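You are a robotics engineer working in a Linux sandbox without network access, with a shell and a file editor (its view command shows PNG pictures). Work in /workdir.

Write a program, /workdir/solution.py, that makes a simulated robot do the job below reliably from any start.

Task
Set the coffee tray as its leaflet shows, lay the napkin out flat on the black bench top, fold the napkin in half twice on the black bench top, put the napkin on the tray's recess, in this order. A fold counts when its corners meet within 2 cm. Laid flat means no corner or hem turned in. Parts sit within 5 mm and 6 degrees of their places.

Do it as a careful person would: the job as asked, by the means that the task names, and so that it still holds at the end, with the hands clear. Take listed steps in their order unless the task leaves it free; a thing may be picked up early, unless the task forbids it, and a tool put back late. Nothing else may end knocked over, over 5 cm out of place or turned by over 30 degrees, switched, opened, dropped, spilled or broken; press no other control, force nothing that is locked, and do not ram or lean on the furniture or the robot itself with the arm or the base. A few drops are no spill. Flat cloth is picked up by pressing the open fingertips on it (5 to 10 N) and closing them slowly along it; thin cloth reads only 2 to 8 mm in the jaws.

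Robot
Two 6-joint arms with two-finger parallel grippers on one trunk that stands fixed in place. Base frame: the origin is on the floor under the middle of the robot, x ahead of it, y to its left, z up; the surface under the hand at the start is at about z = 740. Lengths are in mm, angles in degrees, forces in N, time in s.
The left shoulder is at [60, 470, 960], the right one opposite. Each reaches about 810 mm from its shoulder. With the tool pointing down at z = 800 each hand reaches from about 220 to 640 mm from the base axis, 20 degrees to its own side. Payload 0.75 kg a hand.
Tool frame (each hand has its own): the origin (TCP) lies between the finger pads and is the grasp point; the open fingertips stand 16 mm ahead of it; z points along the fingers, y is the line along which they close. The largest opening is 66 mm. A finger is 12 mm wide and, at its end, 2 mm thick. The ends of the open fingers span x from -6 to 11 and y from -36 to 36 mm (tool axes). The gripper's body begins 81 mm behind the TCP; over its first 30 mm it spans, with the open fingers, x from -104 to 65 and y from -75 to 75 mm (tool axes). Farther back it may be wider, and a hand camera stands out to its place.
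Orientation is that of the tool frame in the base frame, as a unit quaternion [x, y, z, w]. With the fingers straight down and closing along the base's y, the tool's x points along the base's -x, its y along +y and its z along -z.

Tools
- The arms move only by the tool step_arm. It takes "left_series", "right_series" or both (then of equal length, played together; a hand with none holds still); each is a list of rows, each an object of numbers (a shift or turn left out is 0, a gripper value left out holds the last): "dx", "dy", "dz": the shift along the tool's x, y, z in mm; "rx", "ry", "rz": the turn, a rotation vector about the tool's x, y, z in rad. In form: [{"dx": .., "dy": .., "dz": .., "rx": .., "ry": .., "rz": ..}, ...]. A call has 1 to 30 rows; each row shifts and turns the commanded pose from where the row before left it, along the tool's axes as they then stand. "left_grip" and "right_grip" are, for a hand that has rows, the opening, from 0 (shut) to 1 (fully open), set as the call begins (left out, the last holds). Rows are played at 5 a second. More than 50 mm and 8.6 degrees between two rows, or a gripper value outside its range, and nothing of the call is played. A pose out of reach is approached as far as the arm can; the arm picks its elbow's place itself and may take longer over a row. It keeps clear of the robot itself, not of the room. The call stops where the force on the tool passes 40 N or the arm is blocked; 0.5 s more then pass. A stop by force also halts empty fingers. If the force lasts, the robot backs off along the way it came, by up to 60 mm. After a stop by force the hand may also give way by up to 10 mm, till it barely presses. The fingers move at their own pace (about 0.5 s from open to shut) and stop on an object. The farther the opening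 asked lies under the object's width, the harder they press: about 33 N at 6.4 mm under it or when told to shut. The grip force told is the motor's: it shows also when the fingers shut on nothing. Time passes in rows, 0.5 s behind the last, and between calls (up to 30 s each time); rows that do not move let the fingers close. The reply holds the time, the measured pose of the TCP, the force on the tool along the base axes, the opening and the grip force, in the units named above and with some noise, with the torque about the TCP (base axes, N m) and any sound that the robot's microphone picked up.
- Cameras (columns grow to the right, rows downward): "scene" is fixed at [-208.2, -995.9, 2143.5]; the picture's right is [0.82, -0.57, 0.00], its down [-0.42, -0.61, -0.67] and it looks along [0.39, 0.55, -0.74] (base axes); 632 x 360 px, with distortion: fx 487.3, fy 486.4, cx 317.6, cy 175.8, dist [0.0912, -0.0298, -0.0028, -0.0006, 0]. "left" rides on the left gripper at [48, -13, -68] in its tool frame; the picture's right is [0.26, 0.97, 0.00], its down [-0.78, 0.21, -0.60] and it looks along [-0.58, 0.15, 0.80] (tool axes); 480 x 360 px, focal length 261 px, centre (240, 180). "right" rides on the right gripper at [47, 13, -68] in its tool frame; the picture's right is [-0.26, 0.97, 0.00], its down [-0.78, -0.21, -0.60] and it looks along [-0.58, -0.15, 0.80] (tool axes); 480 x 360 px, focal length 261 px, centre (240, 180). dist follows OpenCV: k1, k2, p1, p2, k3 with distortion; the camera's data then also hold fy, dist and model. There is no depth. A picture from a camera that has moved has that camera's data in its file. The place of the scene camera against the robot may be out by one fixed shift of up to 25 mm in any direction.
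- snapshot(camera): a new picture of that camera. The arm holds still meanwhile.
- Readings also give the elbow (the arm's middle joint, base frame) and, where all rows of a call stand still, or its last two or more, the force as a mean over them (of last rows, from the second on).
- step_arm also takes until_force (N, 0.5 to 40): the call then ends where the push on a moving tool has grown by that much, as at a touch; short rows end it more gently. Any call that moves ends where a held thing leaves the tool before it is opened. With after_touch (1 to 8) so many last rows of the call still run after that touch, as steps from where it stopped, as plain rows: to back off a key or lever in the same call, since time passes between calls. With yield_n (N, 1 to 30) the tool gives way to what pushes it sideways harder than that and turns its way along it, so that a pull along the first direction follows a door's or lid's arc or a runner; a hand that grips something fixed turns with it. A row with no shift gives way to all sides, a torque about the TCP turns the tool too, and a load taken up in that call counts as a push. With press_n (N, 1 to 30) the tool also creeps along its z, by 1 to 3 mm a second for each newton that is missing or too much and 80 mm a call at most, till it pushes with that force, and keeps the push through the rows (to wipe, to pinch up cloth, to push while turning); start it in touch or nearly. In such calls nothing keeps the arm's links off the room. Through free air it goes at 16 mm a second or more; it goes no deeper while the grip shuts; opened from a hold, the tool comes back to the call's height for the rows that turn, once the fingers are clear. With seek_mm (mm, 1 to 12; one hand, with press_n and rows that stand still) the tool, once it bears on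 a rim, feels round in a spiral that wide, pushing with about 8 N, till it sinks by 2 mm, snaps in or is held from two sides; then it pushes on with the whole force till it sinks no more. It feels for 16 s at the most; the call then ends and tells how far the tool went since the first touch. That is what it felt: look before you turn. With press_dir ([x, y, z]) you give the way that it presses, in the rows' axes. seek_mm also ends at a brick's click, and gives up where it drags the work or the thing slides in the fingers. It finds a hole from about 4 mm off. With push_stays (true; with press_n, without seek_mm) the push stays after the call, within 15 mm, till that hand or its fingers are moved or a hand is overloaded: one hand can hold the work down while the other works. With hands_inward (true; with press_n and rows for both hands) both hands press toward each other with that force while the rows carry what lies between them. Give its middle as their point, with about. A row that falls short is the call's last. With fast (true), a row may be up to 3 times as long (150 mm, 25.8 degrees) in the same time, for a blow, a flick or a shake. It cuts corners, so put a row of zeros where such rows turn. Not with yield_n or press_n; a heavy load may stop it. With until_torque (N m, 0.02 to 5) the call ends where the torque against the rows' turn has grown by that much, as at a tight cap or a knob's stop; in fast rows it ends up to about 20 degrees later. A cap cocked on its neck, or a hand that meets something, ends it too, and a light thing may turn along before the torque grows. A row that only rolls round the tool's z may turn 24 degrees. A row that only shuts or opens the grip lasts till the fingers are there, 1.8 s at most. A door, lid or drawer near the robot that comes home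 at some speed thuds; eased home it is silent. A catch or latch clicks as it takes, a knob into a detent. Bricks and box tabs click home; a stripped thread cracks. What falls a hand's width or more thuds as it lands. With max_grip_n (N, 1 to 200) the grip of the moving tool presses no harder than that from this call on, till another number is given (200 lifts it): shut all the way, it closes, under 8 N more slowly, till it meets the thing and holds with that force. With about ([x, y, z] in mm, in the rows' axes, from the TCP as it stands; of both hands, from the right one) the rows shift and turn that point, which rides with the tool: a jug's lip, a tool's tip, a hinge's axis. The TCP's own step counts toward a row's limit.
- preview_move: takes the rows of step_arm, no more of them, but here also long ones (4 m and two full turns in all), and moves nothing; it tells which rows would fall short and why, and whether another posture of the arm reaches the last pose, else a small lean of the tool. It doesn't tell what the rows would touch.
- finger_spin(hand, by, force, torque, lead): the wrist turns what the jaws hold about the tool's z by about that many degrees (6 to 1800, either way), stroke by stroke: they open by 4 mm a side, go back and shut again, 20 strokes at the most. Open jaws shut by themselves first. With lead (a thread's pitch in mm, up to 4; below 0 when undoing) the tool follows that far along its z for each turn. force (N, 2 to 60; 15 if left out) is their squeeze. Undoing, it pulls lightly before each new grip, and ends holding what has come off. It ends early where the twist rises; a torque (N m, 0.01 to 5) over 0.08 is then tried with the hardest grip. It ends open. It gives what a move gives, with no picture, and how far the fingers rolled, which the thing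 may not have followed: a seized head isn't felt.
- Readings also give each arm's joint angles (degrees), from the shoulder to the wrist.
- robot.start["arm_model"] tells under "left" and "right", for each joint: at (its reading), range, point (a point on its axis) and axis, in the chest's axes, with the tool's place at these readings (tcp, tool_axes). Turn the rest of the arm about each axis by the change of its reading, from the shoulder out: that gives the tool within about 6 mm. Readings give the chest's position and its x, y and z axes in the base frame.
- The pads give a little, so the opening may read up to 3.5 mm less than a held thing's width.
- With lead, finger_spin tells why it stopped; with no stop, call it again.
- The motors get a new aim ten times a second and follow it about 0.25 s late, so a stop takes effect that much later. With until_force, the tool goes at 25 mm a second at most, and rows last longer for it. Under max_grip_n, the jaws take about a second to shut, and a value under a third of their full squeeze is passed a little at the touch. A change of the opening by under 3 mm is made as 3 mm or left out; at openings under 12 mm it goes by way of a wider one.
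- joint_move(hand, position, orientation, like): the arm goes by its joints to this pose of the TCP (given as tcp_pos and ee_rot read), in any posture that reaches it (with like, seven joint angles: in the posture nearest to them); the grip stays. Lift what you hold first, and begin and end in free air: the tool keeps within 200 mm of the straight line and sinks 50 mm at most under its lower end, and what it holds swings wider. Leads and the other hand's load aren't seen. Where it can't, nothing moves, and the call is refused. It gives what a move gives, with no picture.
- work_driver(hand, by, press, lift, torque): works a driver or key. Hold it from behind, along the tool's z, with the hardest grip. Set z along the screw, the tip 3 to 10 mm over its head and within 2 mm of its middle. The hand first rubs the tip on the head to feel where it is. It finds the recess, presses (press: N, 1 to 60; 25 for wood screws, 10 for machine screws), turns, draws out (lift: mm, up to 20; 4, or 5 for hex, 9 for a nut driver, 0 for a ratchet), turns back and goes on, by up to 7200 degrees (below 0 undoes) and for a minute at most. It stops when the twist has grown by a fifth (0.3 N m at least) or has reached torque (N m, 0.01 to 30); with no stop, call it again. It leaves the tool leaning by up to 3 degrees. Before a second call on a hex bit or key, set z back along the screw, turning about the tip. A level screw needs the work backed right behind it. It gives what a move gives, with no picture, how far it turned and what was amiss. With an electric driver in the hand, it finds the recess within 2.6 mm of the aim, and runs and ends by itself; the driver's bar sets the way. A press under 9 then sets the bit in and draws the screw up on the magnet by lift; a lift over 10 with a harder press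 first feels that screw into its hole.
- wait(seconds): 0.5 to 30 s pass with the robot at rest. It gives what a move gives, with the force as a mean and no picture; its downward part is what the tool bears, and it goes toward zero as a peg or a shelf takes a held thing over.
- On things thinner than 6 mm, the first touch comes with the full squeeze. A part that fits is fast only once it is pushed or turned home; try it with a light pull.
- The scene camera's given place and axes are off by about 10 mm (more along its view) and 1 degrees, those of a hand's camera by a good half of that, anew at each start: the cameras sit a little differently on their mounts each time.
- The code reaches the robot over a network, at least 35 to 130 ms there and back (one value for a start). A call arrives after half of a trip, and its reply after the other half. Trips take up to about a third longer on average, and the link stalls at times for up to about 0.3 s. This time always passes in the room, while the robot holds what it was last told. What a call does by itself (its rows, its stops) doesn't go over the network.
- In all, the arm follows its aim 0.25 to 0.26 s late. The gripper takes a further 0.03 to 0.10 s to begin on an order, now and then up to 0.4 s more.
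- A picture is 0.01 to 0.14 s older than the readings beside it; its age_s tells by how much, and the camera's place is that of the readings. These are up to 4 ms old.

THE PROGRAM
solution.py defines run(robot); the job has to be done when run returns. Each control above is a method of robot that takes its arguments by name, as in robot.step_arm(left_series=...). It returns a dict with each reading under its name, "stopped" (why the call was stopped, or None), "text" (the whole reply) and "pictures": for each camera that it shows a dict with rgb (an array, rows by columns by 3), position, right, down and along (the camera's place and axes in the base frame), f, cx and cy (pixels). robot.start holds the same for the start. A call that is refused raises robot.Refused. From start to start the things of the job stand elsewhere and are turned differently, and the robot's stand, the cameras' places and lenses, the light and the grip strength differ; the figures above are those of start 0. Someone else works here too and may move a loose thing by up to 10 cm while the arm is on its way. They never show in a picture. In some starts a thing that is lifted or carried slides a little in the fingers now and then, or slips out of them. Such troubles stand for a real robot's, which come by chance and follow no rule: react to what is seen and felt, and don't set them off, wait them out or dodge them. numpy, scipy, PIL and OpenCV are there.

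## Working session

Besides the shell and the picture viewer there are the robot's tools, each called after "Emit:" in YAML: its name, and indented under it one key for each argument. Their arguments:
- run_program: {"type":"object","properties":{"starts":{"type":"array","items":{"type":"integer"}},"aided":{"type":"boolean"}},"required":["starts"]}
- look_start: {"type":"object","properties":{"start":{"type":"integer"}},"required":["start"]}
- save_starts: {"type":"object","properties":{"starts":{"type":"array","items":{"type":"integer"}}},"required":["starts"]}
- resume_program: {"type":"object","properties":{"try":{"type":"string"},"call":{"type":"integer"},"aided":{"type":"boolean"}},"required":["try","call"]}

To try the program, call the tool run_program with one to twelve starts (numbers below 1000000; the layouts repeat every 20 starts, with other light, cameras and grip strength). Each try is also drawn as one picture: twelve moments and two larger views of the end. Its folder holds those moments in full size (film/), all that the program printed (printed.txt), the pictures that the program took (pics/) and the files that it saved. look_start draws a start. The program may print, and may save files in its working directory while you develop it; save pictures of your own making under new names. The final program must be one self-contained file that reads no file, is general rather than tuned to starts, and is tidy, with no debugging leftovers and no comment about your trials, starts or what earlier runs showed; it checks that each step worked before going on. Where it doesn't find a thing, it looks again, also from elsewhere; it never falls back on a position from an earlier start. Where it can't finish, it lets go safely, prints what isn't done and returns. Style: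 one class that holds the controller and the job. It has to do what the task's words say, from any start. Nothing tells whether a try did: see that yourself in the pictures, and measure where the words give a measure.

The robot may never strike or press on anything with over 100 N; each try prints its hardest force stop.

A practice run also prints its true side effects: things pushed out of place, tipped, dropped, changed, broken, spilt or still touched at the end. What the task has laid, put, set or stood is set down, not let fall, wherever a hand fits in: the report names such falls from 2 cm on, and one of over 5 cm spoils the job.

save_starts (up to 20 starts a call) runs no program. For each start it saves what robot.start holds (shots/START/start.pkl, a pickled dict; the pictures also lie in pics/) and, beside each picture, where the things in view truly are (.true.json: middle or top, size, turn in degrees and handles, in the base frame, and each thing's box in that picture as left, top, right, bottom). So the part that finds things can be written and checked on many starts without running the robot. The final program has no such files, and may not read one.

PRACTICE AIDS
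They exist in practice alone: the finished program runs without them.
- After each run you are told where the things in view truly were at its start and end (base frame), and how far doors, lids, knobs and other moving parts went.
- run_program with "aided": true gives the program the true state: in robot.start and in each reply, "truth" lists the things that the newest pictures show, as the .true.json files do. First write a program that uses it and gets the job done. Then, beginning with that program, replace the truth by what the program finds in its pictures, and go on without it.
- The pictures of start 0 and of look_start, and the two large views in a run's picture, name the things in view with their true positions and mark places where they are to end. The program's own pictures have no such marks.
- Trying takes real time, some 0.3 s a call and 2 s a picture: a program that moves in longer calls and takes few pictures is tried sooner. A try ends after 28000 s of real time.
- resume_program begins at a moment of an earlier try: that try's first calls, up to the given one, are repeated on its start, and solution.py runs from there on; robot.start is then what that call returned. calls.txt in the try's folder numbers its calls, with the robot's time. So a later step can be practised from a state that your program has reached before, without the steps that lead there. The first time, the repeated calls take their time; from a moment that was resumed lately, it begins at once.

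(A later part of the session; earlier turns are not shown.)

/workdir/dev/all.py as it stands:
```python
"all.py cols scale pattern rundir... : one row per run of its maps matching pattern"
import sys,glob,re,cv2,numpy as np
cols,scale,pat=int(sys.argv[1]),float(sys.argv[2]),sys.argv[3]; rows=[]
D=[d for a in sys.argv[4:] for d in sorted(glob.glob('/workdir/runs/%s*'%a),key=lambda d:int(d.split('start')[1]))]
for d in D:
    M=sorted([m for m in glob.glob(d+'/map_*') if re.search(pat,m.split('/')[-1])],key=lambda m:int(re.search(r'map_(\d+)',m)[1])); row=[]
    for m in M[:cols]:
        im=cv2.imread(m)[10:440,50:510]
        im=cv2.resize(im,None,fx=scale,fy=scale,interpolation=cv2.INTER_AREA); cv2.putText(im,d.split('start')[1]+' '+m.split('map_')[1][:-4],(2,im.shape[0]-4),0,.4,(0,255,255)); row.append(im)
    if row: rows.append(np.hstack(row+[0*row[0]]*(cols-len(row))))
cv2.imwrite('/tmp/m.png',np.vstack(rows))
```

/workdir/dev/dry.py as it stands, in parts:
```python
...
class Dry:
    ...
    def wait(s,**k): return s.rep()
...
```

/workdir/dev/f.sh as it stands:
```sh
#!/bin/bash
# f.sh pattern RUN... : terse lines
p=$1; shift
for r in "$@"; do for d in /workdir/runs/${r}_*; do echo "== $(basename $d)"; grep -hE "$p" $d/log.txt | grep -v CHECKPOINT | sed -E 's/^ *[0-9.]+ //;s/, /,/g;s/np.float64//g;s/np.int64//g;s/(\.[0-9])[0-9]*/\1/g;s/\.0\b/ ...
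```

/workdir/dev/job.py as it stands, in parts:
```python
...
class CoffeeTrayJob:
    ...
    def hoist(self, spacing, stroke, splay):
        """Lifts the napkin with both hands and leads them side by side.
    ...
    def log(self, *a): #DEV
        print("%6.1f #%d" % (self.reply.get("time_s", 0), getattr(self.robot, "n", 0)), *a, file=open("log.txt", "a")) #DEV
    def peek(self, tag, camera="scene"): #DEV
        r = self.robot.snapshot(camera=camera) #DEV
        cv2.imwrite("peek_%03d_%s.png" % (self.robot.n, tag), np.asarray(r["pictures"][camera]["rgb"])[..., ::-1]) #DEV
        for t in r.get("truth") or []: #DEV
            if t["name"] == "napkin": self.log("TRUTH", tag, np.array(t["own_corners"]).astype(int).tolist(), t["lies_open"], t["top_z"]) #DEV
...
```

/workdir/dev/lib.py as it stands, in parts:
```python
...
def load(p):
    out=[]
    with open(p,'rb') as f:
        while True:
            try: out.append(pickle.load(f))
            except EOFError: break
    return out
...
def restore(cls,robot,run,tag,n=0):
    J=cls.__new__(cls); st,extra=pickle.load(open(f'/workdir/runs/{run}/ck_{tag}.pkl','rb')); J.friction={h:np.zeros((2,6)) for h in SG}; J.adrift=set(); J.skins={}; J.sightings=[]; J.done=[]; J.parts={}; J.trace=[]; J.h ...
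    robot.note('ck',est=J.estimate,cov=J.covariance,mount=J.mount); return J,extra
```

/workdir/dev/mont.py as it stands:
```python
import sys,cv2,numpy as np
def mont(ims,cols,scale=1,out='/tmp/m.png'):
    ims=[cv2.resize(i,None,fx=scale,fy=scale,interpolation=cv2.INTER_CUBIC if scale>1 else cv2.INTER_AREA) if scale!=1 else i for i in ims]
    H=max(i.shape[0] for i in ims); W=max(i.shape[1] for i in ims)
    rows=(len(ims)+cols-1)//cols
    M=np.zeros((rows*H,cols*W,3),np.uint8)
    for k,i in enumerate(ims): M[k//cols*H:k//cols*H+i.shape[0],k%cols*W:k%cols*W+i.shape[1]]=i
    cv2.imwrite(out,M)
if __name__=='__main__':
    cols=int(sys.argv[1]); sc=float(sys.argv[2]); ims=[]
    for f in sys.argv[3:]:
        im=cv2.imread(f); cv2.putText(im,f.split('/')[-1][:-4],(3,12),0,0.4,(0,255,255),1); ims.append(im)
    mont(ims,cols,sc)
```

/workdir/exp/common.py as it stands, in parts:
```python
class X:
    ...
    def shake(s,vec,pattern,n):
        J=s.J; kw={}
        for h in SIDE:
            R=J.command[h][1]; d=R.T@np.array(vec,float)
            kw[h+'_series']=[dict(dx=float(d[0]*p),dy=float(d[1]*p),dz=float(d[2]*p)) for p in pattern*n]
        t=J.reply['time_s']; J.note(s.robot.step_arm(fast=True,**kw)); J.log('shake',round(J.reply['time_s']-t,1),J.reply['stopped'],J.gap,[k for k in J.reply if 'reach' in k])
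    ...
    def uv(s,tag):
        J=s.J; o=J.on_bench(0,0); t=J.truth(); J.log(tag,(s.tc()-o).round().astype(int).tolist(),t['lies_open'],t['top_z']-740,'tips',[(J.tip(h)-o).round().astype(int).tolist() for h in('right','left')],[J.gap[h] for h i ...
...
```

```bash
cd /workdir; python3 dev/all.py 12 0.3 "survey|nearr" 075; for s in 0 2 9 13; do echo == $s; grep -hE " hem |firm|tail |STOPPED|corner " runs/075_start$s/log.txt | sed -E 's/^ *[0-9.]+ //;s/, /,/g;s/(\.[0-9])[0-9]*/\1/g;s/\.0\b//g;s/(firm [a-z]+ [0-9.]+).*/\1/' | cut -c1-100 | tr '\n' ';' ; echo; done
```

```text
== 0
#44 hem 25 [301. 153.];#51 firm left 8.8;#57 hem 35 [202.  84.];#64 firm left 2;#75 tail [ 29. 159.] 372 106;#75 TRUTH tail [[169,-33,1],[-6,0,1],[191,-72,1],[362,118,27]] 0.6 771;#83 firm right 2.4;#98 hem 39 [170. 238.];#105 firm left 4.8;#111 hem 45 [ 90. 112.];#119 firm left 5.1;#125 hem 37 [180. 159.];#132 firm left 3.1;#138 hem 70 [ 97. 309.];#145 firm left 2.7;#149 tail [49. 18.] 325 61;#149 TRUTH tail [[87,123,1],[-5,2,1],[113,161,10],[202,256,4]] 0.3 787;#159 firm right 2.7;#169 corner left [243. 180.] 94 [45,121] 28;#176 firm left 2.7;#200 hem 51 [264. 170.];#209 firm left 7.1;#215 hem 51 [171. 204.];#222 firm left 2;#227 tail [162. 154.] 153 105;#227 TRUTH tail [[-29,43,7],[15,135,5],[-12,7,1],[47,6,2]] 0.1 784;#234 hem 52 [235. 256.];#241 firm left 4.4;#247 hem 55 [186. 227.];#255 firm left 2.7;#261 hem 37 [258. 156.];#268 firm left 2.7;#274 hem 67 [292. 260.];#281 firm left 3.4;#286 tail [137. 165.] 167 82;#286 TRUTH tail [[-5,21,1],[75,115,8],[-2,1,1],[25,-30,5]] 0.2 783;
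== 2
#45 hem 35 [103. 127.];#54 firm left 2.4;#60 hem 19 [196. 177.];#67 firm left 2.7;#73 hem 59 [103. 210.];#81 firm left 1.9;#85 tail [109.   3.] 298 80;#85 TRUTH tail [[79,137,1],[-13,25,1],[-10,149,1],[131,253,2]] 0.4 781;#92 firm right 0;#100 firm right 8.8;#110 corner left [169. 227.] 85 [54,74] 26;#117 firm left 1.9;#132 corner right [94.  6.] 89 [160,176] 5;#139 firm right 2.2;#141 corner left [ 30. 244.] 96 [57,89] 28;#149 firm left 1.5;
== 9
#45 hem 30 [146. 126.];#52 firm left 1.8;#56 tail [31. 91.] 295 74;#56 TRUTH tail [[138,44,1],[-1,-8,1],[76,10,3],[277,126,1]] 0.4 780;#63 firm right 2.7;#74 corner left [226. 232.] 88 [224,89] 4;#81 firm left 2.1;#105 hem 40 [181. 179.];#112 firm left 2.9;#118 hem 28 [261. 206.];#125 firm left 6.2;#131 hem 22 [178. 302.];#138 firm left 4.5;#144 hem 75 [109. 259.];#151 firm left 6.4;#156 tail [173.  30.] 241 120;#156 TRUTH tail [[-81,159,1],[11,-32,1],[-40,116,9],[126,189,24]] 0.3 783;#163 hem 5 [223. 233.];#170 firm left 2.9;#176 hem 6 [171.  87.];#183 firm left 1.5;#188 tail [63. 20.] 314 88;#188 TRUTH tail [[238,135,2],[123,158,0],[-8,0,1],[-30,39,1]] 0.4 773;#196 firm right 2;#207 STOPPED stopped in row 4 (right hand): the force on the tool passed its limit at 40 N (the read;#208 STOPPED None ['row 3 (row 3: the arm would meet the other arm; short by 28 mm and 4 degrees)'];#212 hem 44 [ 78. 200.];#219 firm left 2;#221 STOPPED None ['row 13 (row 13: the arm would meet the other arm; short by 11 mm and 0 degrees)';#224 tail [407. 421.] 558 120;#224 TRUTH tail [[-451,-395,225],[-336,-405,65],[-333,-396,37],[-421,-332,179]] 0.1 1064;
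== 13
#46 hem 41 [158. 137.];#53 firm left 1.8;#60 tail [25. 86.] 326 84;#60 TRUTH tail [[-1,0,1],[125,72,18],[290,126,1],[78,-11,4]] 0.3 781;#72 tail [ 31. 113.] 339 86;#72 TRUTH tail [[-1,0,1],[143,43,9],[314,77,1],[85,-29,6]] 0.3 779;#84 tail [63. 34.] 332 87;#84 TRUTH tail [[-2,0,3],[115,82,8],[286,162,1],[58,11,5]] 0.3 771;#91 hem 14 [165.  12.];#98 firm left 1.6;#109 tail [ 31. 120.] 351 101;#109 TRUTH tail [[214,95,1],[-2,0,4],[113,-68,1],[322,124,1]] 0.4 770;#121 tail [46. 37.] 352 98;#121 TRUTH tail [[150,133,1],[-2,0,4],[133,-36,1],[308,168,11]] 0.4 774;#127 tail [14. 34.] 353 99;#127 TRUTH tail [[158,108,1],[-1,0,4],[133,-44,20],[312,174,11]] 0.4 775;#136 firm right 2.3;#146 corner left [286. 167.] 88 [206,229] 9;#153 firm left 2.1;#177 hem 18 [ 28. 172.];#184 firm left 1.8;#189 tail [55. 70.] 291 71;#189 TRUTH tail [[201,152,1],[0,-3,2],[61,20,3],[142,104,3]] 0.4 769;#197 tail [27. 65.] 285 76;#197 TRUTH tail [[210,118,1],[-6,-6,5],[63,-8,2],[152,80,2]] 0.4 769;#205 tail [30. 49.] 284 79;#205 TRUTH tail [[209,114,1],[-7,-7,4],[58,-2,4],[152,79,2]] 0.4 769;#212 hem 20 [34. 54.];#219 firm left 2.1;#227 tail [ 30. 257.] 323 53;#227 TRUTH tail [[100,-156,1],[328,0,18],[156,-126,4],[-9,-40,26]] 0.4 774;#239 tail [ 32. 102.] 360 91;#239 TRUTH tail [[151,-119,17],[361,67,18],[193,-111,20],[0,-4,7]] 0.4 771;#245 tail [31. 52.] 364 90;#245 TRUTH tail [[171,-79,16],[356,107,17],[202,-87,15],[0,0,6]] 0.4 773;
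```

View /tmp/m.png

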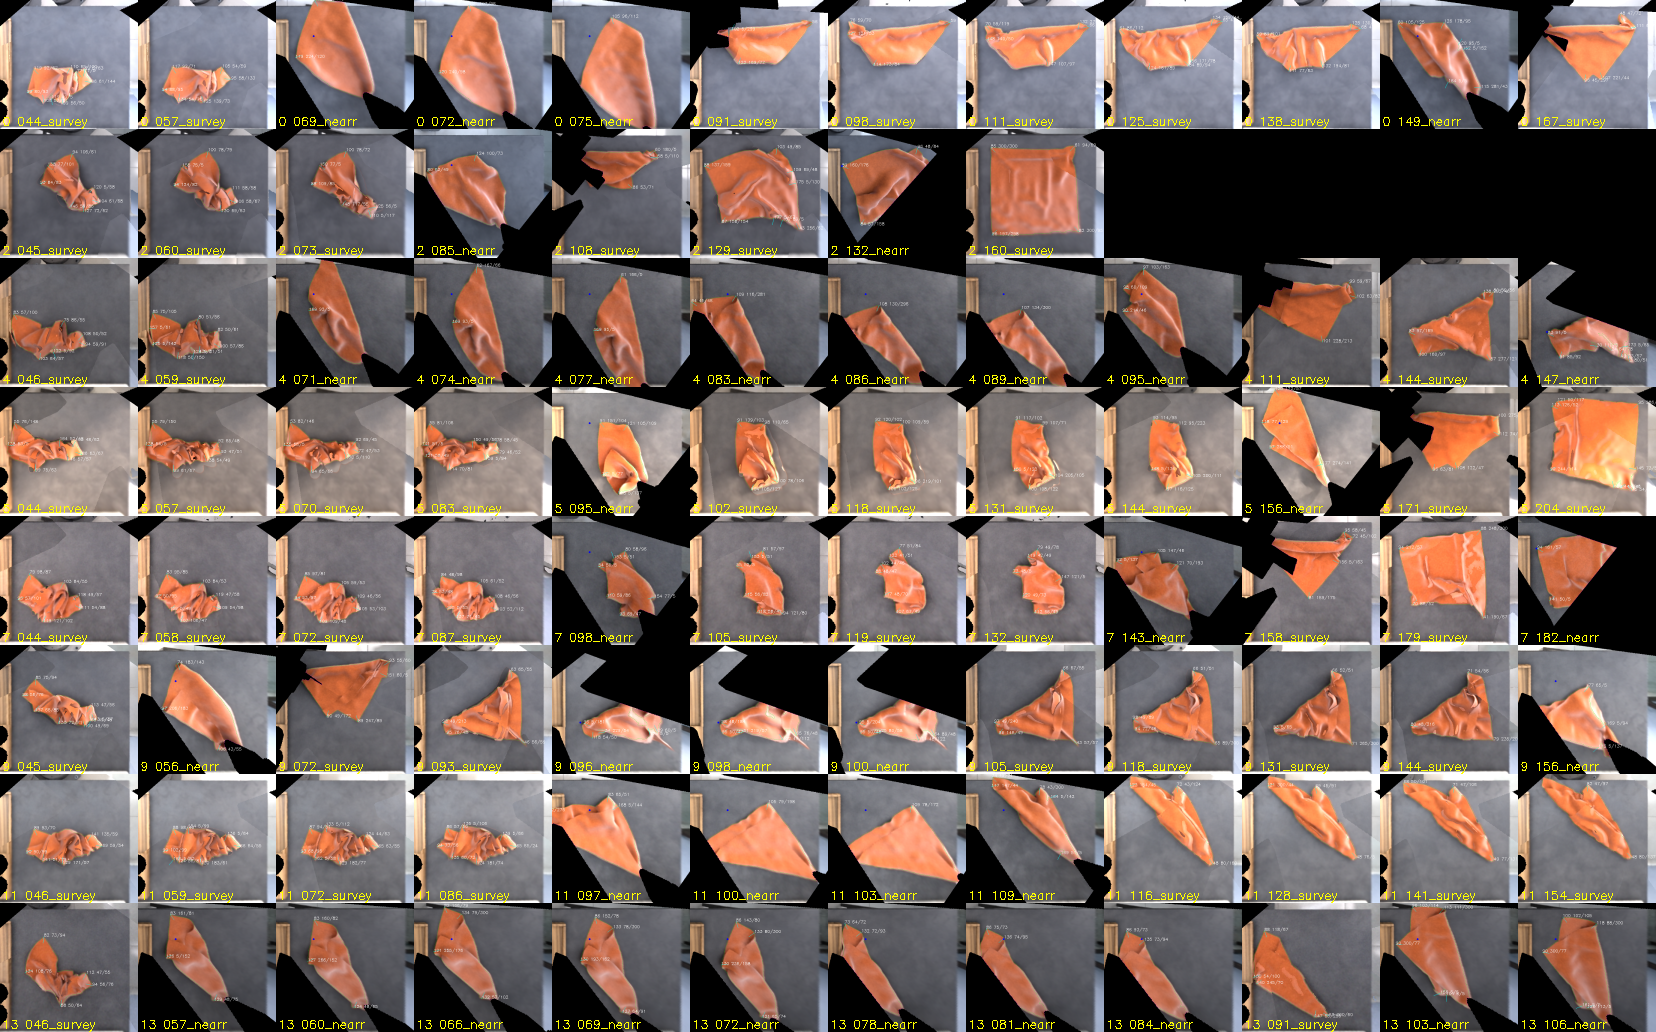

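```bash
cd /workdir; for s in 4 9 13 11; do echo == $s; grep -hE "TRUTH (laid|survey)|firm|corner |STOPPED|#[0-9]+ tail" runs/075_start$s/log.txt | sed -E 's/^ *[0-9.]+ //;s/, /,/g;s/(\.[0-9])[0-9]*/\1/g;s/\.0\b//g;s/(firm [a-z]+ [0-9.]+).*/\1/' | grep -A7 -E "firm right" | cut -c1-110 | head -24 ; done
```

```text
== 4
#102 firm right 2.4
#105 TRUTH laid [[125,-3,2],[190,105,1],[88,327,7],[250,225,1]] 0.4 772
#111 TRUTH survey 0.4 [[380,44,742],[444,152,741],[358,385,744],[504,273,741]] 0.5 768
#113 corner left [249. 231.] 100 [235,119] 19
#121 firm left 0
#125 corner left [254. 231.] 96 [156,132] 12
#132 firm left 1.8
#144 TRUTH survey 0.4 [[538,132,741],[519,253,741],[336,382,744],[567,364,741]] 0.4 778
--
#236 firm right 1.8
#239 TRUTH laid [[243,163,15],[71,348,1],[235,218,1],[44,34,1]] 0.4 774
#245 TRUTH survey 0.4 [[497,210,755],[326,392,741],[489,264,741],[298,81,741]] 0.4 771
#247 corner left [248. 164.] 86 [110,51] 29
#254 firm left 2.1
#266 TRUTH survey 0.7 [[558,353,757],[315,352,741],[243,113,749],[532,123,741]] 0.7 770
#269 corner right [-11.  75.] 98 [119,171] 14
#276 firm right 1.8
#278 corner left [ 47. 315.] 126 [55,68] 66
#285 firm left 9.8
#286 STOPPED stopped in row 5 (left hand): the held thing left the tool; the commanded pose is now the measure
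#286 TRUTH laid [[292,317,8],[50,305,1],[-2,67,38],[260,61,1]] 0.7 785
#297 TRUTH survey 0.7 [[547,365,748],[305,353,741],[240,113,741],[516,109,741]] 0.7 768
== 9
#63 firm right 2.7
#66 TRUTH laid [[222,230,7],[48,31,13],[181,112,6],[79,329,2]] 0.4 766
#72 TRUTH survey 0.4 [[481,278,746],[312,76,753],[443,158,745],[333,371,742]] 0.4 767
#74 corner left [226. 232.] 88 [224,89] 4
#81 firm left 2.1
#93 TRUTH survey 0.3 [[553,366,761],[523,123,742],[508,266,741],[302,312,767]] 0.4 788
#105 TRUTH survey 0.3 [[553,366,761],[523,123,742],[508,266,741],[302,312,767]] 0.4 788
#112 firm left 2.9
--
#196 firm right 2
#198 TRUTH laid [[149,299,7],[169,264,1],[25,39,3],[53,45,0]] 0.3 771
#204 TRUTH survey 0.3 [[413,341,747],[433,307,741],[289,85,742],[317,91,740]] 0.3 769
#207 STOPPED stopped in row 4 (right hand): the force on the tool passed its limit at 40 N (the readings are f
#208 STOPPED None ['row 3 (row 3: the arm would meet the other arm; short by 28 mm and 4 degrees)']
#212 TRUTH survey 0.2 [[413,341,747],[433,307,741],[298,74,745],[319,89,741]] 0.3 769
#219 firm left 2
#221 STOPPED None ['row 13 (row 13: the arm would meet the other arm; short by 11 mm and 0 degrees)']
== 13
#136 firm right 2.3
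#138 TRUTH laid [[234,235,1],[51,35,9],[284,168,1],[81,378,3]] 0.5 766
#144 TRUTH survey 0.4 [[491,380,741],[306,180,749],[540,313,741],[344,531,741]] 0.5 766
#146 corner left [286. 167.] 88 [206,229] 9
#153 firm left 2.1
#165 TRUTH survey 0.7 [[299,187,741],[528,235,771],[559,465,747],[315,441,741]] 0.7 771
#177 TRUTH survey 0.7 [[299,187,741],[528,235,771],[559,465,747],[315,441,741]] 0.7 771
#184 firm left 1.8
== 11
#172 firm right 2
#175 TRUTH laid [[183,284,1],[105,261,11],[45,35,10],[298,120,12]] 0.6 767
#181 TRUTH survey 0.6 [[441,329,742],[368,304,750],[303,78,751],[555,162,755]] 0.6 768
#183 corner left [308. 114.] 94 [277,93] 13
#190 firm left 3.4
#202 TRUTH survey 0.8 [[297,393,741],[281,125,741],[541,111,741],[562,353,753]] 0.8 771
#205 corner right [19. 79.] 135 [71,5] 70
#212 firm right 0
#216 corner right [17. 70.] 115 [159,5] 70
#223 firm right 1.7
#225 corner left [ 28. 337.] 69 [47,111] 45
#232 firm left 4.1
#234 TRUTH laid [[12,314,1],[31,28,12],[287,19,2],[292,311,10]] 0.9 763
#243 TRUTH survey 0.9 [[268,366,741],[272,76,744],[547,63,741],[549,355,750]] 0.9 757
```

```bash
cd /workdir; python3 - <<'E'
import cv2,glob,numpy as np
F=['runs/075_start9/map_072_survey.png','runs/075_start9/map_093_survey.png','runs/075_start4/map_111_survey.png','runs/075_start4/map_144_survey.png','runs/075_start0/map_091_survey.png','runs/075_start7/map_158_survey.png','runs/075_start7/map_179_survey.png','runs/075_start5/map_204_survey.png']
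I=[cv2.resize(cv2.imread(f)[10:440,50:510],None,fx=.8,fy=.8,interpolation=cv2.INTER_AREA) for f in F]
cv2.imwrite('/tmp/m.png',np.vstack([np.hstack(I[:4]),np.hstack(I[4:])]))
E
```

```text
(no output)
```

View /tmp/m.png

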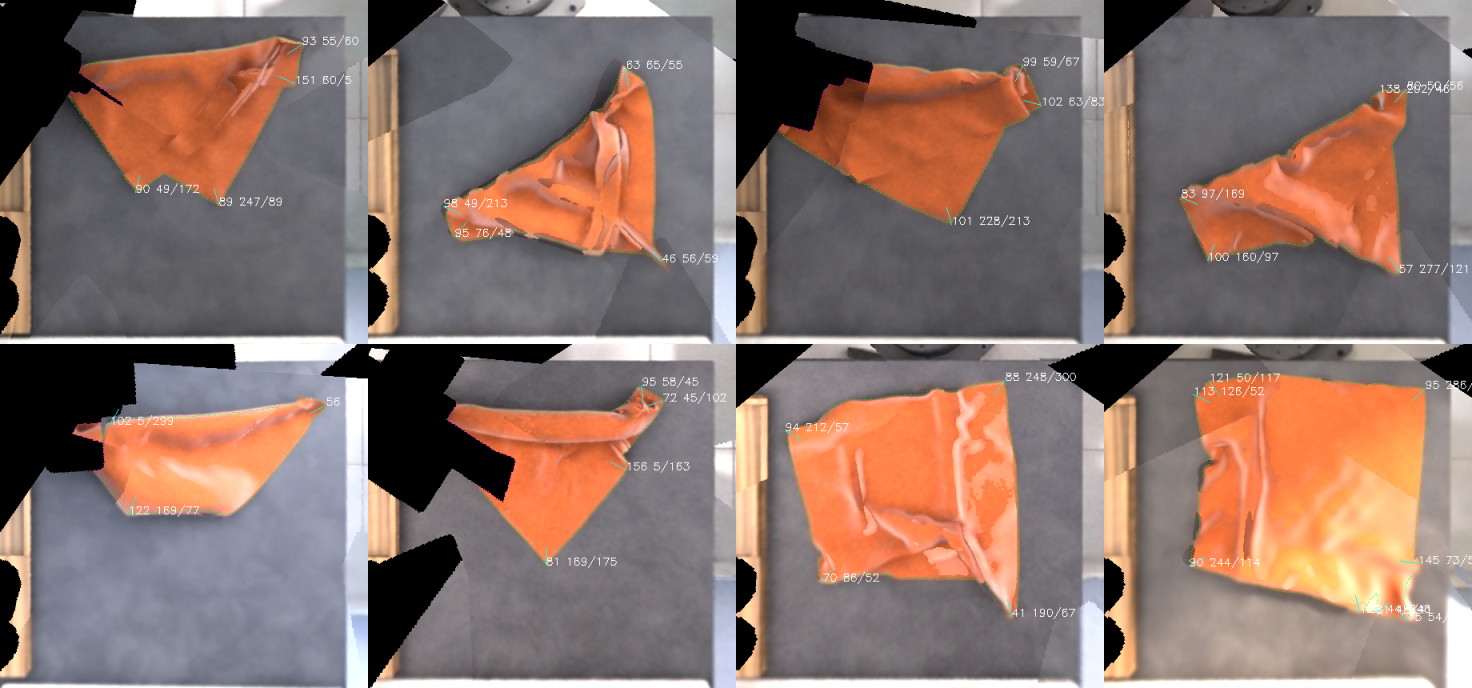

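```bash
cd /workdir; ls runs/075_start9/ck_*; cat > exp/h1.py <<'E'
exec(open('/workdir/exp/common.py').read())
def run(robot):
    robot=Rec(robot); J,e=restore(CoffeeTrayJob,robot,'075_start9','two81',81); x=X(J,robot)
    sp=246
    go=lambda st,sp=246:J.hoist(sp,[(u,55+123,z,90) for u,z in st],-35.0)
    go([(60,325)]); J.peek('a'); x.uv('a')
    robot.wait(seconds=3); J.peek('b'); x.uv('b')
    go([(60,400)]); J.peek('c'); x.uv('c')
    go([(60,400)],170); J.peek('d'); x.uv('d')
    go([(60,400)]); J.peek('e'); x.uv('e')
    x.shake([45,0,0],[1,-1,-1,1],3); robot.wait(seconds=1); J.peek('f'); x.uv('f')
E
python3 dev/build.py exp/h1.py
```

```text
runs/075_start9/ck_c0.pkl
runs/075_start9/ck_c1.pkl
runs/075_start9/ck_c2.pkl
runs/075_start9/ck_c3.pkl
runs/075_start9/ck_c9.pkl
runs/075_start9/ck_cal.pkl
runs/075_start9/ck_tail0.pkl
runs/075_start9/ck_tail2.pkl
runs/075_start9/ck_two81.pkl
```

Emit:
resume_program:
  try: "075_start9"
  call: 81
  aided: true

```text
start 9: the program ran to its end; ended at 202 s after 13 calls; force stops 0; side effects: ct napkin is still touched; picture: runs/076_start9/film.png
truly, at the start (base frame, mm): small water glass middle [655.0, -232.0, 776.0], turned 85.0 degrees; brass candle dish middle [545.0, -262.0, 746.0], turned -76.0 degrees; mini pumpkin middle [637.0, -310.0, 763.0], turned 86.0 degrees; red sugar pot middle [436.0, -243.0, 759.0], turned -80.0 degrees; little cream jug middle [318.0, -225.0, 766.0], turned 0.0 degrees; little saucer middle [377.0, -318.0, 748.0], turned -89.0 degrees; green coffee cup middle [287.0, -314.0, 765.0], turned 41.0 degrees; wooden sugar lid middle [466.0, -325.0, 753.0], turned -92.0 degrees; night light candle middle [563.0, -327.0, 751.0], turned 88.0 degrees;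 napkin middle [432.0, 214.0, 758.0], its own corners [[474.0, 328.0, 741.0], [439.0, 239.0, 741.0], [337.0, 124.0, 741.0], [447.0, 203.0, 775.0]], 22% lying open; black bench top top [545.0, 33.0, 740.0], turned 90.0 degrees; tray's recess top [391.0, -72.0, 748.0], turned -90.0 degrees; oak coffee tray middle [460.0, -72.0, 749.0], turned -90.0 degrees; raffia spool middle [395.0, -435.0, 754.0], turned -90.0 degrees; pin frog middle [315.0, -435.0, 750.0], turned -90.0 degrees; stem tape middle [475.0, -435.0, 749.0], turned -90.0 degrees
truly, at the end (base frame, mm): small water glass middle [655.0, -232.0, 776.0], turned 85.0 degrees; red sugar pot middle [436.0, -243.0, 759.0], turned -80.0 degrees; little cream jug middle [318.0, -225.0, 766.0], turned 0.0 degrees; little saucer middle [377.0, -318.0, 748.0], turned -89.0 degrees; green coffee cup middle [287.0, -314.0, 765.0], turned 41.0 degrees; wooden sugar lid middle [466.0, -325.0, 753.0], turned -92.0 degrees; napkin middle [342.0, 240.0, 1093.0], its own corners [[375.0, 363.0, 1160.0], [387.0, 96.0, 1130.0], [395.0, 243.0, 1112.0], [294.0, 303.0, 938.0]], 21% lying open; black bench top top [545.0, 33.0, 740.0], turned 90.0 degrees; tray's recess top [391.0, -72.0, 748.0], turned -90.0 degrees
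truly, parts that move: brown box inner wall turns from 90 (shut) to 0 (open) degrees: -0 at the start, -0 to -0 on the way, -0 at the end
```

```bash
cd /workdir; W=170 dev/f.sh "^ *[0-9.]+ #[0-9]+ [a-f] " 076; python3 - <<'E'
import cv2,glob,numpy as np
F=sorted(glob.glob('runs/076*/peek*'))
I=[cv2.resize(cv2.imread(f)[40:240,200:400],None,fx=1.3,fy=1.3,interpolation=cv2.INTER_CUBIC) for f in F]
cv2.imwrite('/tmp/m.png',np.hstack(I))
E
```

```text
== 076_start9
#83 a [[79,316,344],[95,49,297],[104,204,283],[-4,265,124]] 0.2 344 tips [[58,56,326],[60,299,326]] [2.1,2.1]
#85 b [[79,316,344],[95,49,297],[104,204,283],[-4,265,124]] 0.2 344 tips [[58,56,326],[60,299,326]] [2.1,2.1]
#87 c [[79,317,417],[94,51,366],[104,205,355],[-4,264,197]] 0.2 417 tips [[58,56,398],[60,300,399]] [2.1,2.1]
#89 d [[79,281,417],[73,63,360],[89,211,303],[24,255,186]] 0.1 417 tips [[61,92,398],[60,264,399]] [2.1,2.1]
#91 e [[78,317,419],[90,48,371],[103,202,367],[3,262,194]] 0.2 419 tips [[57,55,405],[60,299,401]] [2.1,2.1]
#94 f [[120,318,419],[128,50,385],[141,198,372],[65,256,194]] 0.2 423 tips [[91,49,417],[101,300,401]] [2.1,2.1]
```

View /tmp/m.png

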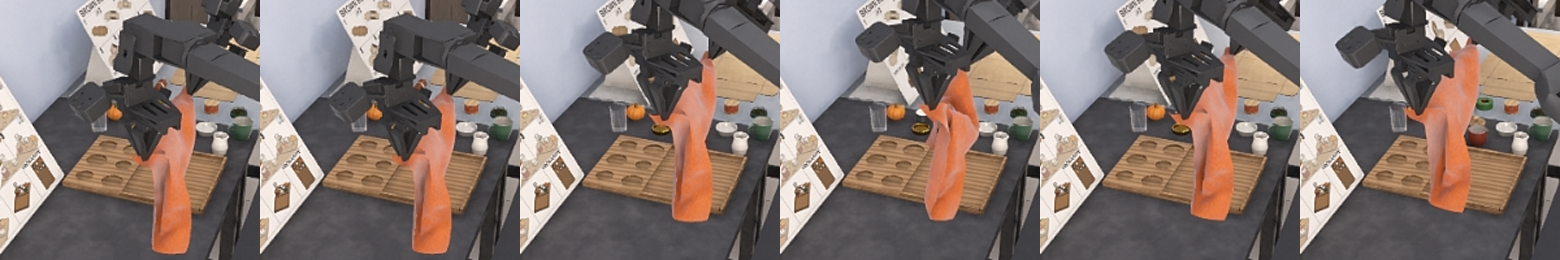

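```bash
cd /workdir; for d in runs/075_*; do echo $d $(stat -c %y $d/ck_cal.pkl $d/ck_c9.pkl $d/film.png | cut -c12-19) $(ls $d/pics | grep -c png); done; python3 - <<'E'
import pickle
L=pickle.load(open('/workdir/runs/075_start9/log.pkl','rb'))
print(type(L),len(L)); e=L[60]; print(type(e), [ (k if not isinstance(k,dict) else list(k)[:6]) for k in e][:6] if not isinstance(e,dict) else list(e))
E
sed -n '/class Rec/,/^def save/p' dev/*.py | head -40
```

```text
runs/075_start0 07:27:38 07:44:42 00:00:00 61
runs/075_start11 07:27:41 07:39:45 00:00:00 50
runs/075_start13 07:27:47 07:45:59 00:00:00 63
runs/075_start2 07:27:35 07:36:56 00:00:00 35
runs/075_start4 07:27:44 07:44:09 00:00:00 59
runs/075_start5 07:27:53 07:40:05 00:00:00 47
runs/075_start7 07:27:31 07:38:31 00:00:00 44
runs/075_start9 07:27:57 07:40:27 00:00:00 51
<class 'tuple'> 3
class Rec:
    """wraps robot and records calls"""
    def __init__(s, robot):
        s.r=robot; s.Refused=robot.Refused; s.start=robot.start; s.f=open('log.pkl','wb'); s.n=0
        pickle.dump(('start',{},robot.start),s.f); s.f.flush()
    def __getattr__(s,name):
        fn=getattr(s.r,name)
        def call(**kw):
            rep=fn(**kw); s.n+=1
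            pickle.dump((name,kw,{k:v for k,v in rep.items()}),s.f); s.f.flush()
            return rep
        return call
    def note(s,tag,**kw):
        pickle.dump(('note',dict(tag=tag,**kw),{}),s.f); s.f.flush()
def load(p):
    out=[]
    with open(p,'rb') as f:
        while True:
            try: out.append(pickle.load(f))
            except EOFError: break
    return out
DOWN=np.array([[-1,0,0],[0,1,0],[0,0,-1.]])
def Rz(d): return Rot.from_euler('z',d,degrees=True).as_matrix()
def Ry(d): return Rot.from_euler('y',d,degrees=True).as_matrix()
def Rx(d): return Rot.from_euler('x',d,degrees=True).as_matrix()
def pose(r,h): return np.array(r[h+'_tcp_pos'],float), Rot.from_quat(r[h+'_ee_rot']).as_matrix()
def rows_between(p0,R0,p1,R1,step=40,ang=7.5):
    rv=Rot.from_matrix(R0.T@R1).as_rotvec()
    n=int(max(1,np.ceil(np.linalg.norm(p1-p0)/step),np.ceil(np.degrees(np.linalg.norm(rv))/ang)))
    rows=[];R=R0
    for i in range(n):
        d=R.T@(p1-p0)/n
        rows.append(dict(dx=d[0],dy=d[1],dz=d[2],rx=rv[0]/n,ry=rv[1]/n,rz=rv[2]/n))
        R=R@Rot.from_rotvec(rv/n).as_matrix()
    return [{k:float(v) for k,v in r.items()} for r in rows]
SG={'left':-1,'right':1}
def rx(a): c,s=np.cos(a),np.sin(a); return np.array([[1,0,0],[0,c,-s],[0,s,c]])
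def ry(a): c,s=np.cos(a),np.sin(a); return np.array([[c,0,s],[0,1,0],[-s,0,c]])
def rz(a): c,s=np.cos(a),np.sin(a); return np.array([[c,-s,0],[s,c,0],[0,0,1]])
def shoulder(h): return np.array([60,-470*SG[h],960.])Traceback (most recent call last):
  File "<stdin>", line 3, in <module>
IndexError: tuple index out of range
```

```bash
cd /workdir; python3 - <<'E'
import cv2,glob,numpy as np
F=[sorted(glob.glob('runs/075_start%d/map_*survey*'%s))[-1] for s in (2,5,7,11,4)]+['runs/075_start11/map_202_survey.png','runs/075_start13/map_165_survey.png','runs/075_start4/map_266_survey.png']
I=[cv2.resize(cv2.imread(f)[0:430,50:510],None,fx=.8,fy=.8,interpolation=cv2.INTER_AREA) for f in F]
cv2.imwrite('/tmp/m.png',np.vstack([np.hstack(I[:4]),np.hstack(I[4:])]))
E
cat dev/replay.py | head -30; grep -ln "def polish\|'pol'" exp/*.py
```

```text
import sys; sys.path.insert(0,'/workdir/dev')
from lib import load, pickle
import job, numpy as np, cv2
from job import *
from mont import mont
np.set_printoptions(precision=2,suppress=True,linewidth=200)
class Fake:
    Refused=Exception
    def __init__(s,L): s.start=L[0][2]
def open_run(run):
    L=load(f'/workdir/runs/{run}/log.pkl')
    if L[1][0]=='note' and 'mount' in L[1][1]:
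        J=CoffeeTrayJob.__new__(CoffeeTrayJob); J.mount=L[1][1]['mount']; J.reading={}; J.gap={'left':66,'right':66}; J.parts={}; J.held={'left':None,'right':None}; J.estimate=L[1][1]['est']
    else: J=CoffeeTrayJob(Fake(L))
    return L,J
def views(L,J,setcal=True):
    """yields (index, call number, view, last note)"""
    note=None; n=0
    for i,(name,kw,r) in enumerate(L):
        if name=='note':
            note=kw
            if setcal and 'est' in kw: J.estimate=kw['est'].copy(); J.covariance=kw['cov'].copy()
            continue
        n+=name!='start'
        if 'left_tcp_pos' in r: J.note(r)
        if name=='snapshot':
            v=J.make_view(kw['camera'],r['pictures'][kw['camera']]); v.raw=r['pictures'][kw['camera']]['rgb']; v.truth=r.get('truth'); v.n=n
            yield i,n,v,note
def bgr(rgb): return np.clip(rgb,0,255).astype(np.uint8)[...,::-1].copy()
exp/f1.py
exp/flat1.py
```

View /tmp/m.png

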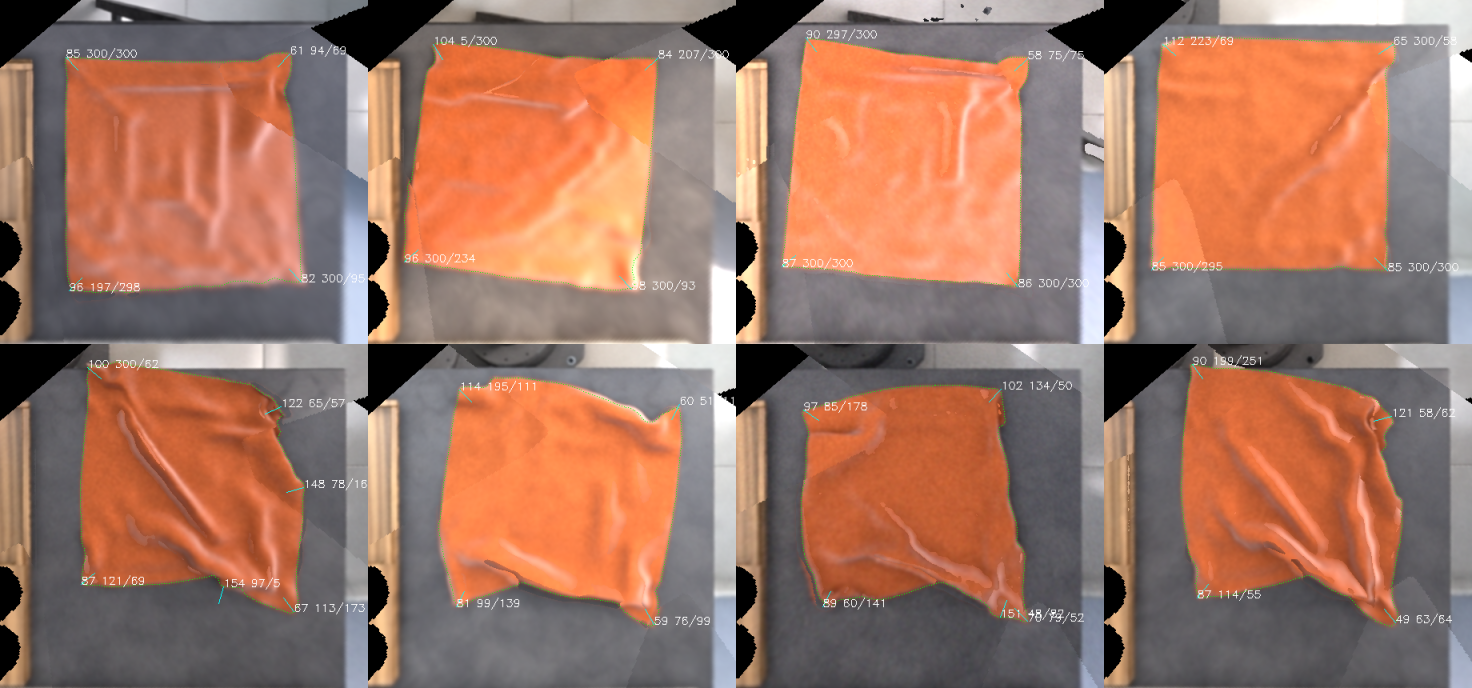

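```bash
cd /workdir; cat exp/f1.py | head -30; echo; cat exp/flat1.py | head -40; W=130 dev/f.sh "TRUTH survey|pol" 047 048 | head -50
```

```text
exec(open('/workdir/exp/common.py').read())
def run(robot):
    robot=Rec(robot); J,e=restore(CoffeeTrayJob,robot,'048_start7','pol',203); x=X(J,robot)
    o=J.survey_napkin(); S=J.square_of(o); J.park('left')
    J.take_corner('right',S[0]); J.take_corner('left',S[3]); x.uv('held'); J.mark('held')
    sp=250; v=55+sp/2
    J.hoist(sp,[(u,v,z,90) for u,z in ((50,200),(0,305),(0,300),(0,295))],45); x.uv('hang')
    two=lambda u,z:{h:[(J.on_bench(u,v-s*sp/2,z),45*s)] for h,s in SIDE.items()}
    J.carry({h:two(50,240)[h]+two(165,125)[h] for h in SIDE},rest=1); x.uv('half')
    w=two(80,85); w['left']=[(w['left'][0][0],-70)]
    J.carry(w,rest=2); x.uv('view'); V=[J.napkin_view(J.snap(h)) for h in SIDE]
    for k,h in enumerate(SIDE):
        o=J.napkin_outline(V[k:k+1]); J.draw('v'+h,o,J.napkin_corners(o))
    J.mark('view')
    C=x.tc(); B=C[np.argsort(C[:,2])[:2]]; B=B[np.argsort(B[:,1])]; B[:,2]=740; d=unit(B[1]-B[0]); n=np.cross(d,UP)
    at=lambda back,z:{h:[(B.mean(0)+(20+back)*n-s*sp/2*d+z*UP,bearing(n)+45*s)] for h,s in SIDE.items()}
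    J.carry({h:at(15,55)[h]+at(-8,32)[h] for h in SIDE},rest=2); x.uv('over')
    J.carry(at(0,6),step=10,rest=2); x.uv('down'); J.mark('down')
    for h in SIDE: J.bear_down(h,3,744); J.set_gap(h,36)
    x.uv('open')
    for h in SIDE:
        p,A=J.pose(h); J.line_to(h,p+25*UP,step=8); J.line_to(h,p+50*UP-30*A[:,2])
    J.park('right'); o=J.survey_napkin(); x.uv('f1'); J.mark('f1')
    S=J.square_of(o); m=S.mean(0); way=bearing(S[1]+S[2]-S[0]-S[3])
    J.pinch('left',m,way,50,8); x.uv('mid')
    J.carry({'left':[(m+185*UP,way)]},rest=2); x.uv('hang2'); J.peek('hang2')
    t=direction(way+90)
    J.carry({'left':[(m+160*UP,way),(m+30*t+130*UP,way),(m+135*t+15*UP,way),(m+150*t+8*UP,way)]},rest=2); x.uv('laid2')
    J.let_go('left'); o=J.survey_napkin(); x.uv('f2'); J.mark('f2')
    J.look_down('left',o.points.mean(0),240); J.peek('c','left')

exec(open('/workdir/exp/common.py').read())
def run(robot):
    robot=Rec(robot); J=CoffeeTrayJob(robot)
    J.locate_tray()
    for h in SIDE: J.calibrate_arm(h); J.park(h)
    J.done=list(PARTS); J.parts={n:J.place_of(n) for n in PARTS}
    J.mark('cal'); x=X(J,robot)
    o=J.survey_napkin(); K=J.napkin_corners(o)
    J.find_hem(max([k for k in K if k.angle<130],key=lambda k:k.tip[1]-0.3*J.corner_flaw(k)))
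    J.release(); o=J.survey_napkin(); J.mark('hem')
    K=J.near_corners(o)
    if K and 200<length(K['left'].tip-K['right'].tip)<310 and J.take_near_corners(K):
        J.mark('near'); J.lay_toward(246)
    J.release(); o=J.survey_napkin(); J.mark('flat')
    if o.area<0.75*290**2: return
    for k in (3,0,1,2):
        C=J.four_corners(o); d=unit(C[k]-C.mean(0)); J.drag(C[k]-18*d,30*d,30); o=J.survey_napkin()
    J.mark('pol')
== 047_start0
#43 TRUTH survey 0.2 [[496,313,742],[491,222,740],[450,119,741],[461,116,743]] 0.2 803
#60 TRUTH survey 0.3 [[297,90,750],[420,176,741],[465,358,745],[542,186,741]] 0.3 780
#87 TRUTH survey 0.4 [[299,99,764],[450,199,741],[276,408,747],[494,262,741]] 0.4 770
#111 TRUTH survey 0.8 [[294,88,757],[551,105,741],[535,394,741],[341,338,741]] 0.7 762
#123 TRUTH survey 0.8 [[296,71,757],[571,88,741],[553,379,741],[356,331,741]] 0.8 763
#138 TRUTH survey 1 [[288,74,753],[555,107,741],[534,394,741],[254,356,764]] 0.9 764
#150 TRUTH survey 1 [[298,94,754],[567,122,741],[550,414,741],[269,373,763]] 0.9 763
#162 TRUTH survey 1 [[277,73,751],[562,115,741],[538,401,741],[260,362,763]] 0.9 763
== 047_start2
#45 TRUTH survey 0.2 [[466,237,741],[413,145,741],[336,71,741],[308,143,741]] 0.2 808
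#63 TRUTH survey 0.3 [[289,-14,746],[456,71,747],[545,208,741],[483,101,742]] 0.3 788
#90 TRUTH survey 0.3 [[276,-15,755],[448,63,743],[326,324,741],[432,183,759]] 0.3 774
#115 TRUTH survey 0.5 [[282,-16,743],[452,25,741],[548,202,741],[283,253,749]] 0.5 771
== 047_start4
#46 TRUTH survey 0.2 [[517,292,745],[486,199,741],[412,49,741],[525,215,771]] 0.2 796
#64 TRUTH survey 0.3 [[288,106,751],[511,237,740],[523,294,741],[478,266,741]] 0.3 768
#94 TRUTH survey 0.2 [[274,72,750],[391,300,741],[341,356,741],[347,323,741]] 0.3 770
#116 TRUTH survey 0.4 [[295,58,741],[477,223,741],[352,396,741],[352,248,741]] 0.4 779
== 047_start7
#44 TRUTH survey 0.2 [[531,180,741],[486,103,740],[418,3,741],[510,64,776]] 0.2 789
#63 TRUTH survey 0.4 [[306,-21,741],[543,144,742],[606,245,741],[513,111,744]] 0.4 760
#91 TRUTH survey 0.4 [[282,-7,747],[511,163,741],[326,347,699],[384,215,747]] 0.5 763
#116 TRUTH survey 0.7 [[281,-6,741],[350,250,757],[546,251,745],[484,-38,741]] 0.6 766
#131 TRUTH survey 0.7 [[313,-46,741],[377,217,756],[573,204,745],[492,-57,741]] 0.6 765
#145 TRUTH survey 0.7 [[310,-29,741],[357,244,755],[557,237,745],[505,-45,741]] 0.7 764
#156 TRUTH survey 0.7 [[325,-16,741],[374,255,755],[575,252,744],[518,-29,741]] 0.7 764
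#170 TRUTH survey 0.7 [[295,-44,748],[355,228,755],[555,214,744],[492,-56,741]] 0.6 764
== 048_start13
#46 TRUTH survey 0.2 [[500,413,741],[460,335,741],[339,251,741],[481,225,745]] 0.2 793
#65 TRUTH survey 0.3 [[292,170,753],[429,273,741],[527,373,741],[418,316,741]] 0.3 785
#82 TRUTH survey 0.3 [[555,394,776],[476,379,744],[254,224,741],[396,306,741]] 0.3 776
#100 TRUTH survey 0.3 [[555,394,776],[476,379,744],[254,224,741],[396,306,741]] 0.3 776
#104 TRUTH survey 0.3 [[555,394,776],[476,379,744],[254,224,741],[396,306,741]] 0.3 776
== 048_start2
#45 TRUTH survey 0.2 [[466,237,741],[413,145,741],[336,71,741],[308,143,741]] 0.2 808
#62 TRUTH survey 0.4 [[293,-29,744],[413,78,741],[518,225,741],[478,58,741]] 0.4 776
#79 TRUTH survey 0.3 [[447,144,741],[509,125,744],[287,-3,743],[423,77,741]] 0.3 778
#96 TRUTH survey 0.3 [[337,-31,741],[331,110,751],[528,158,747],[476,183,744]] 0.3 769
#100 TRUTH survey 0.3 [[337,-31,741],[331,110,751],[528,158,747],[476,183,744]] 0.3 769
#104 TRUTH survey 0.3 [[337,-31,741],[331,110,751],[528,158,747],[476,183,744]] 0.3 769
== 048_start4
#46 TRUTH survey 0.2 [[517,292,745],[486,199,741],[412,49,741],[525,215,771]] 0.2 796
#63 TRUTH survey 0.2 [[291,104,747],[492,308,746],[522,320,741],[486,303,747]] 0.2 784
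#103 TRUTH survey 0.3 [[280,90,766],[304,323,740],[460,321,741],[294,327,742]] 0.4 767
#116 TRUTH survey 0.4 [[282,74,761],[304,323,740],[460,320,741],[294,327,742]] 0.4 767
#167 TRUTH survey 0.4 [[293,66,766],[305,317,740],[454,324,741],[272,316,741]] 0.4 766
== 048_start7
#45 TRUTH survey 0.2 [[531,180,741],[486,103,740],[418,3,741],[510,64,776]] 0.2 789
#62 TRUTH survey 0.4 [[299,-20,746],[542,125,741],[587,241,741],[504,110,769]] 0.4 770
```

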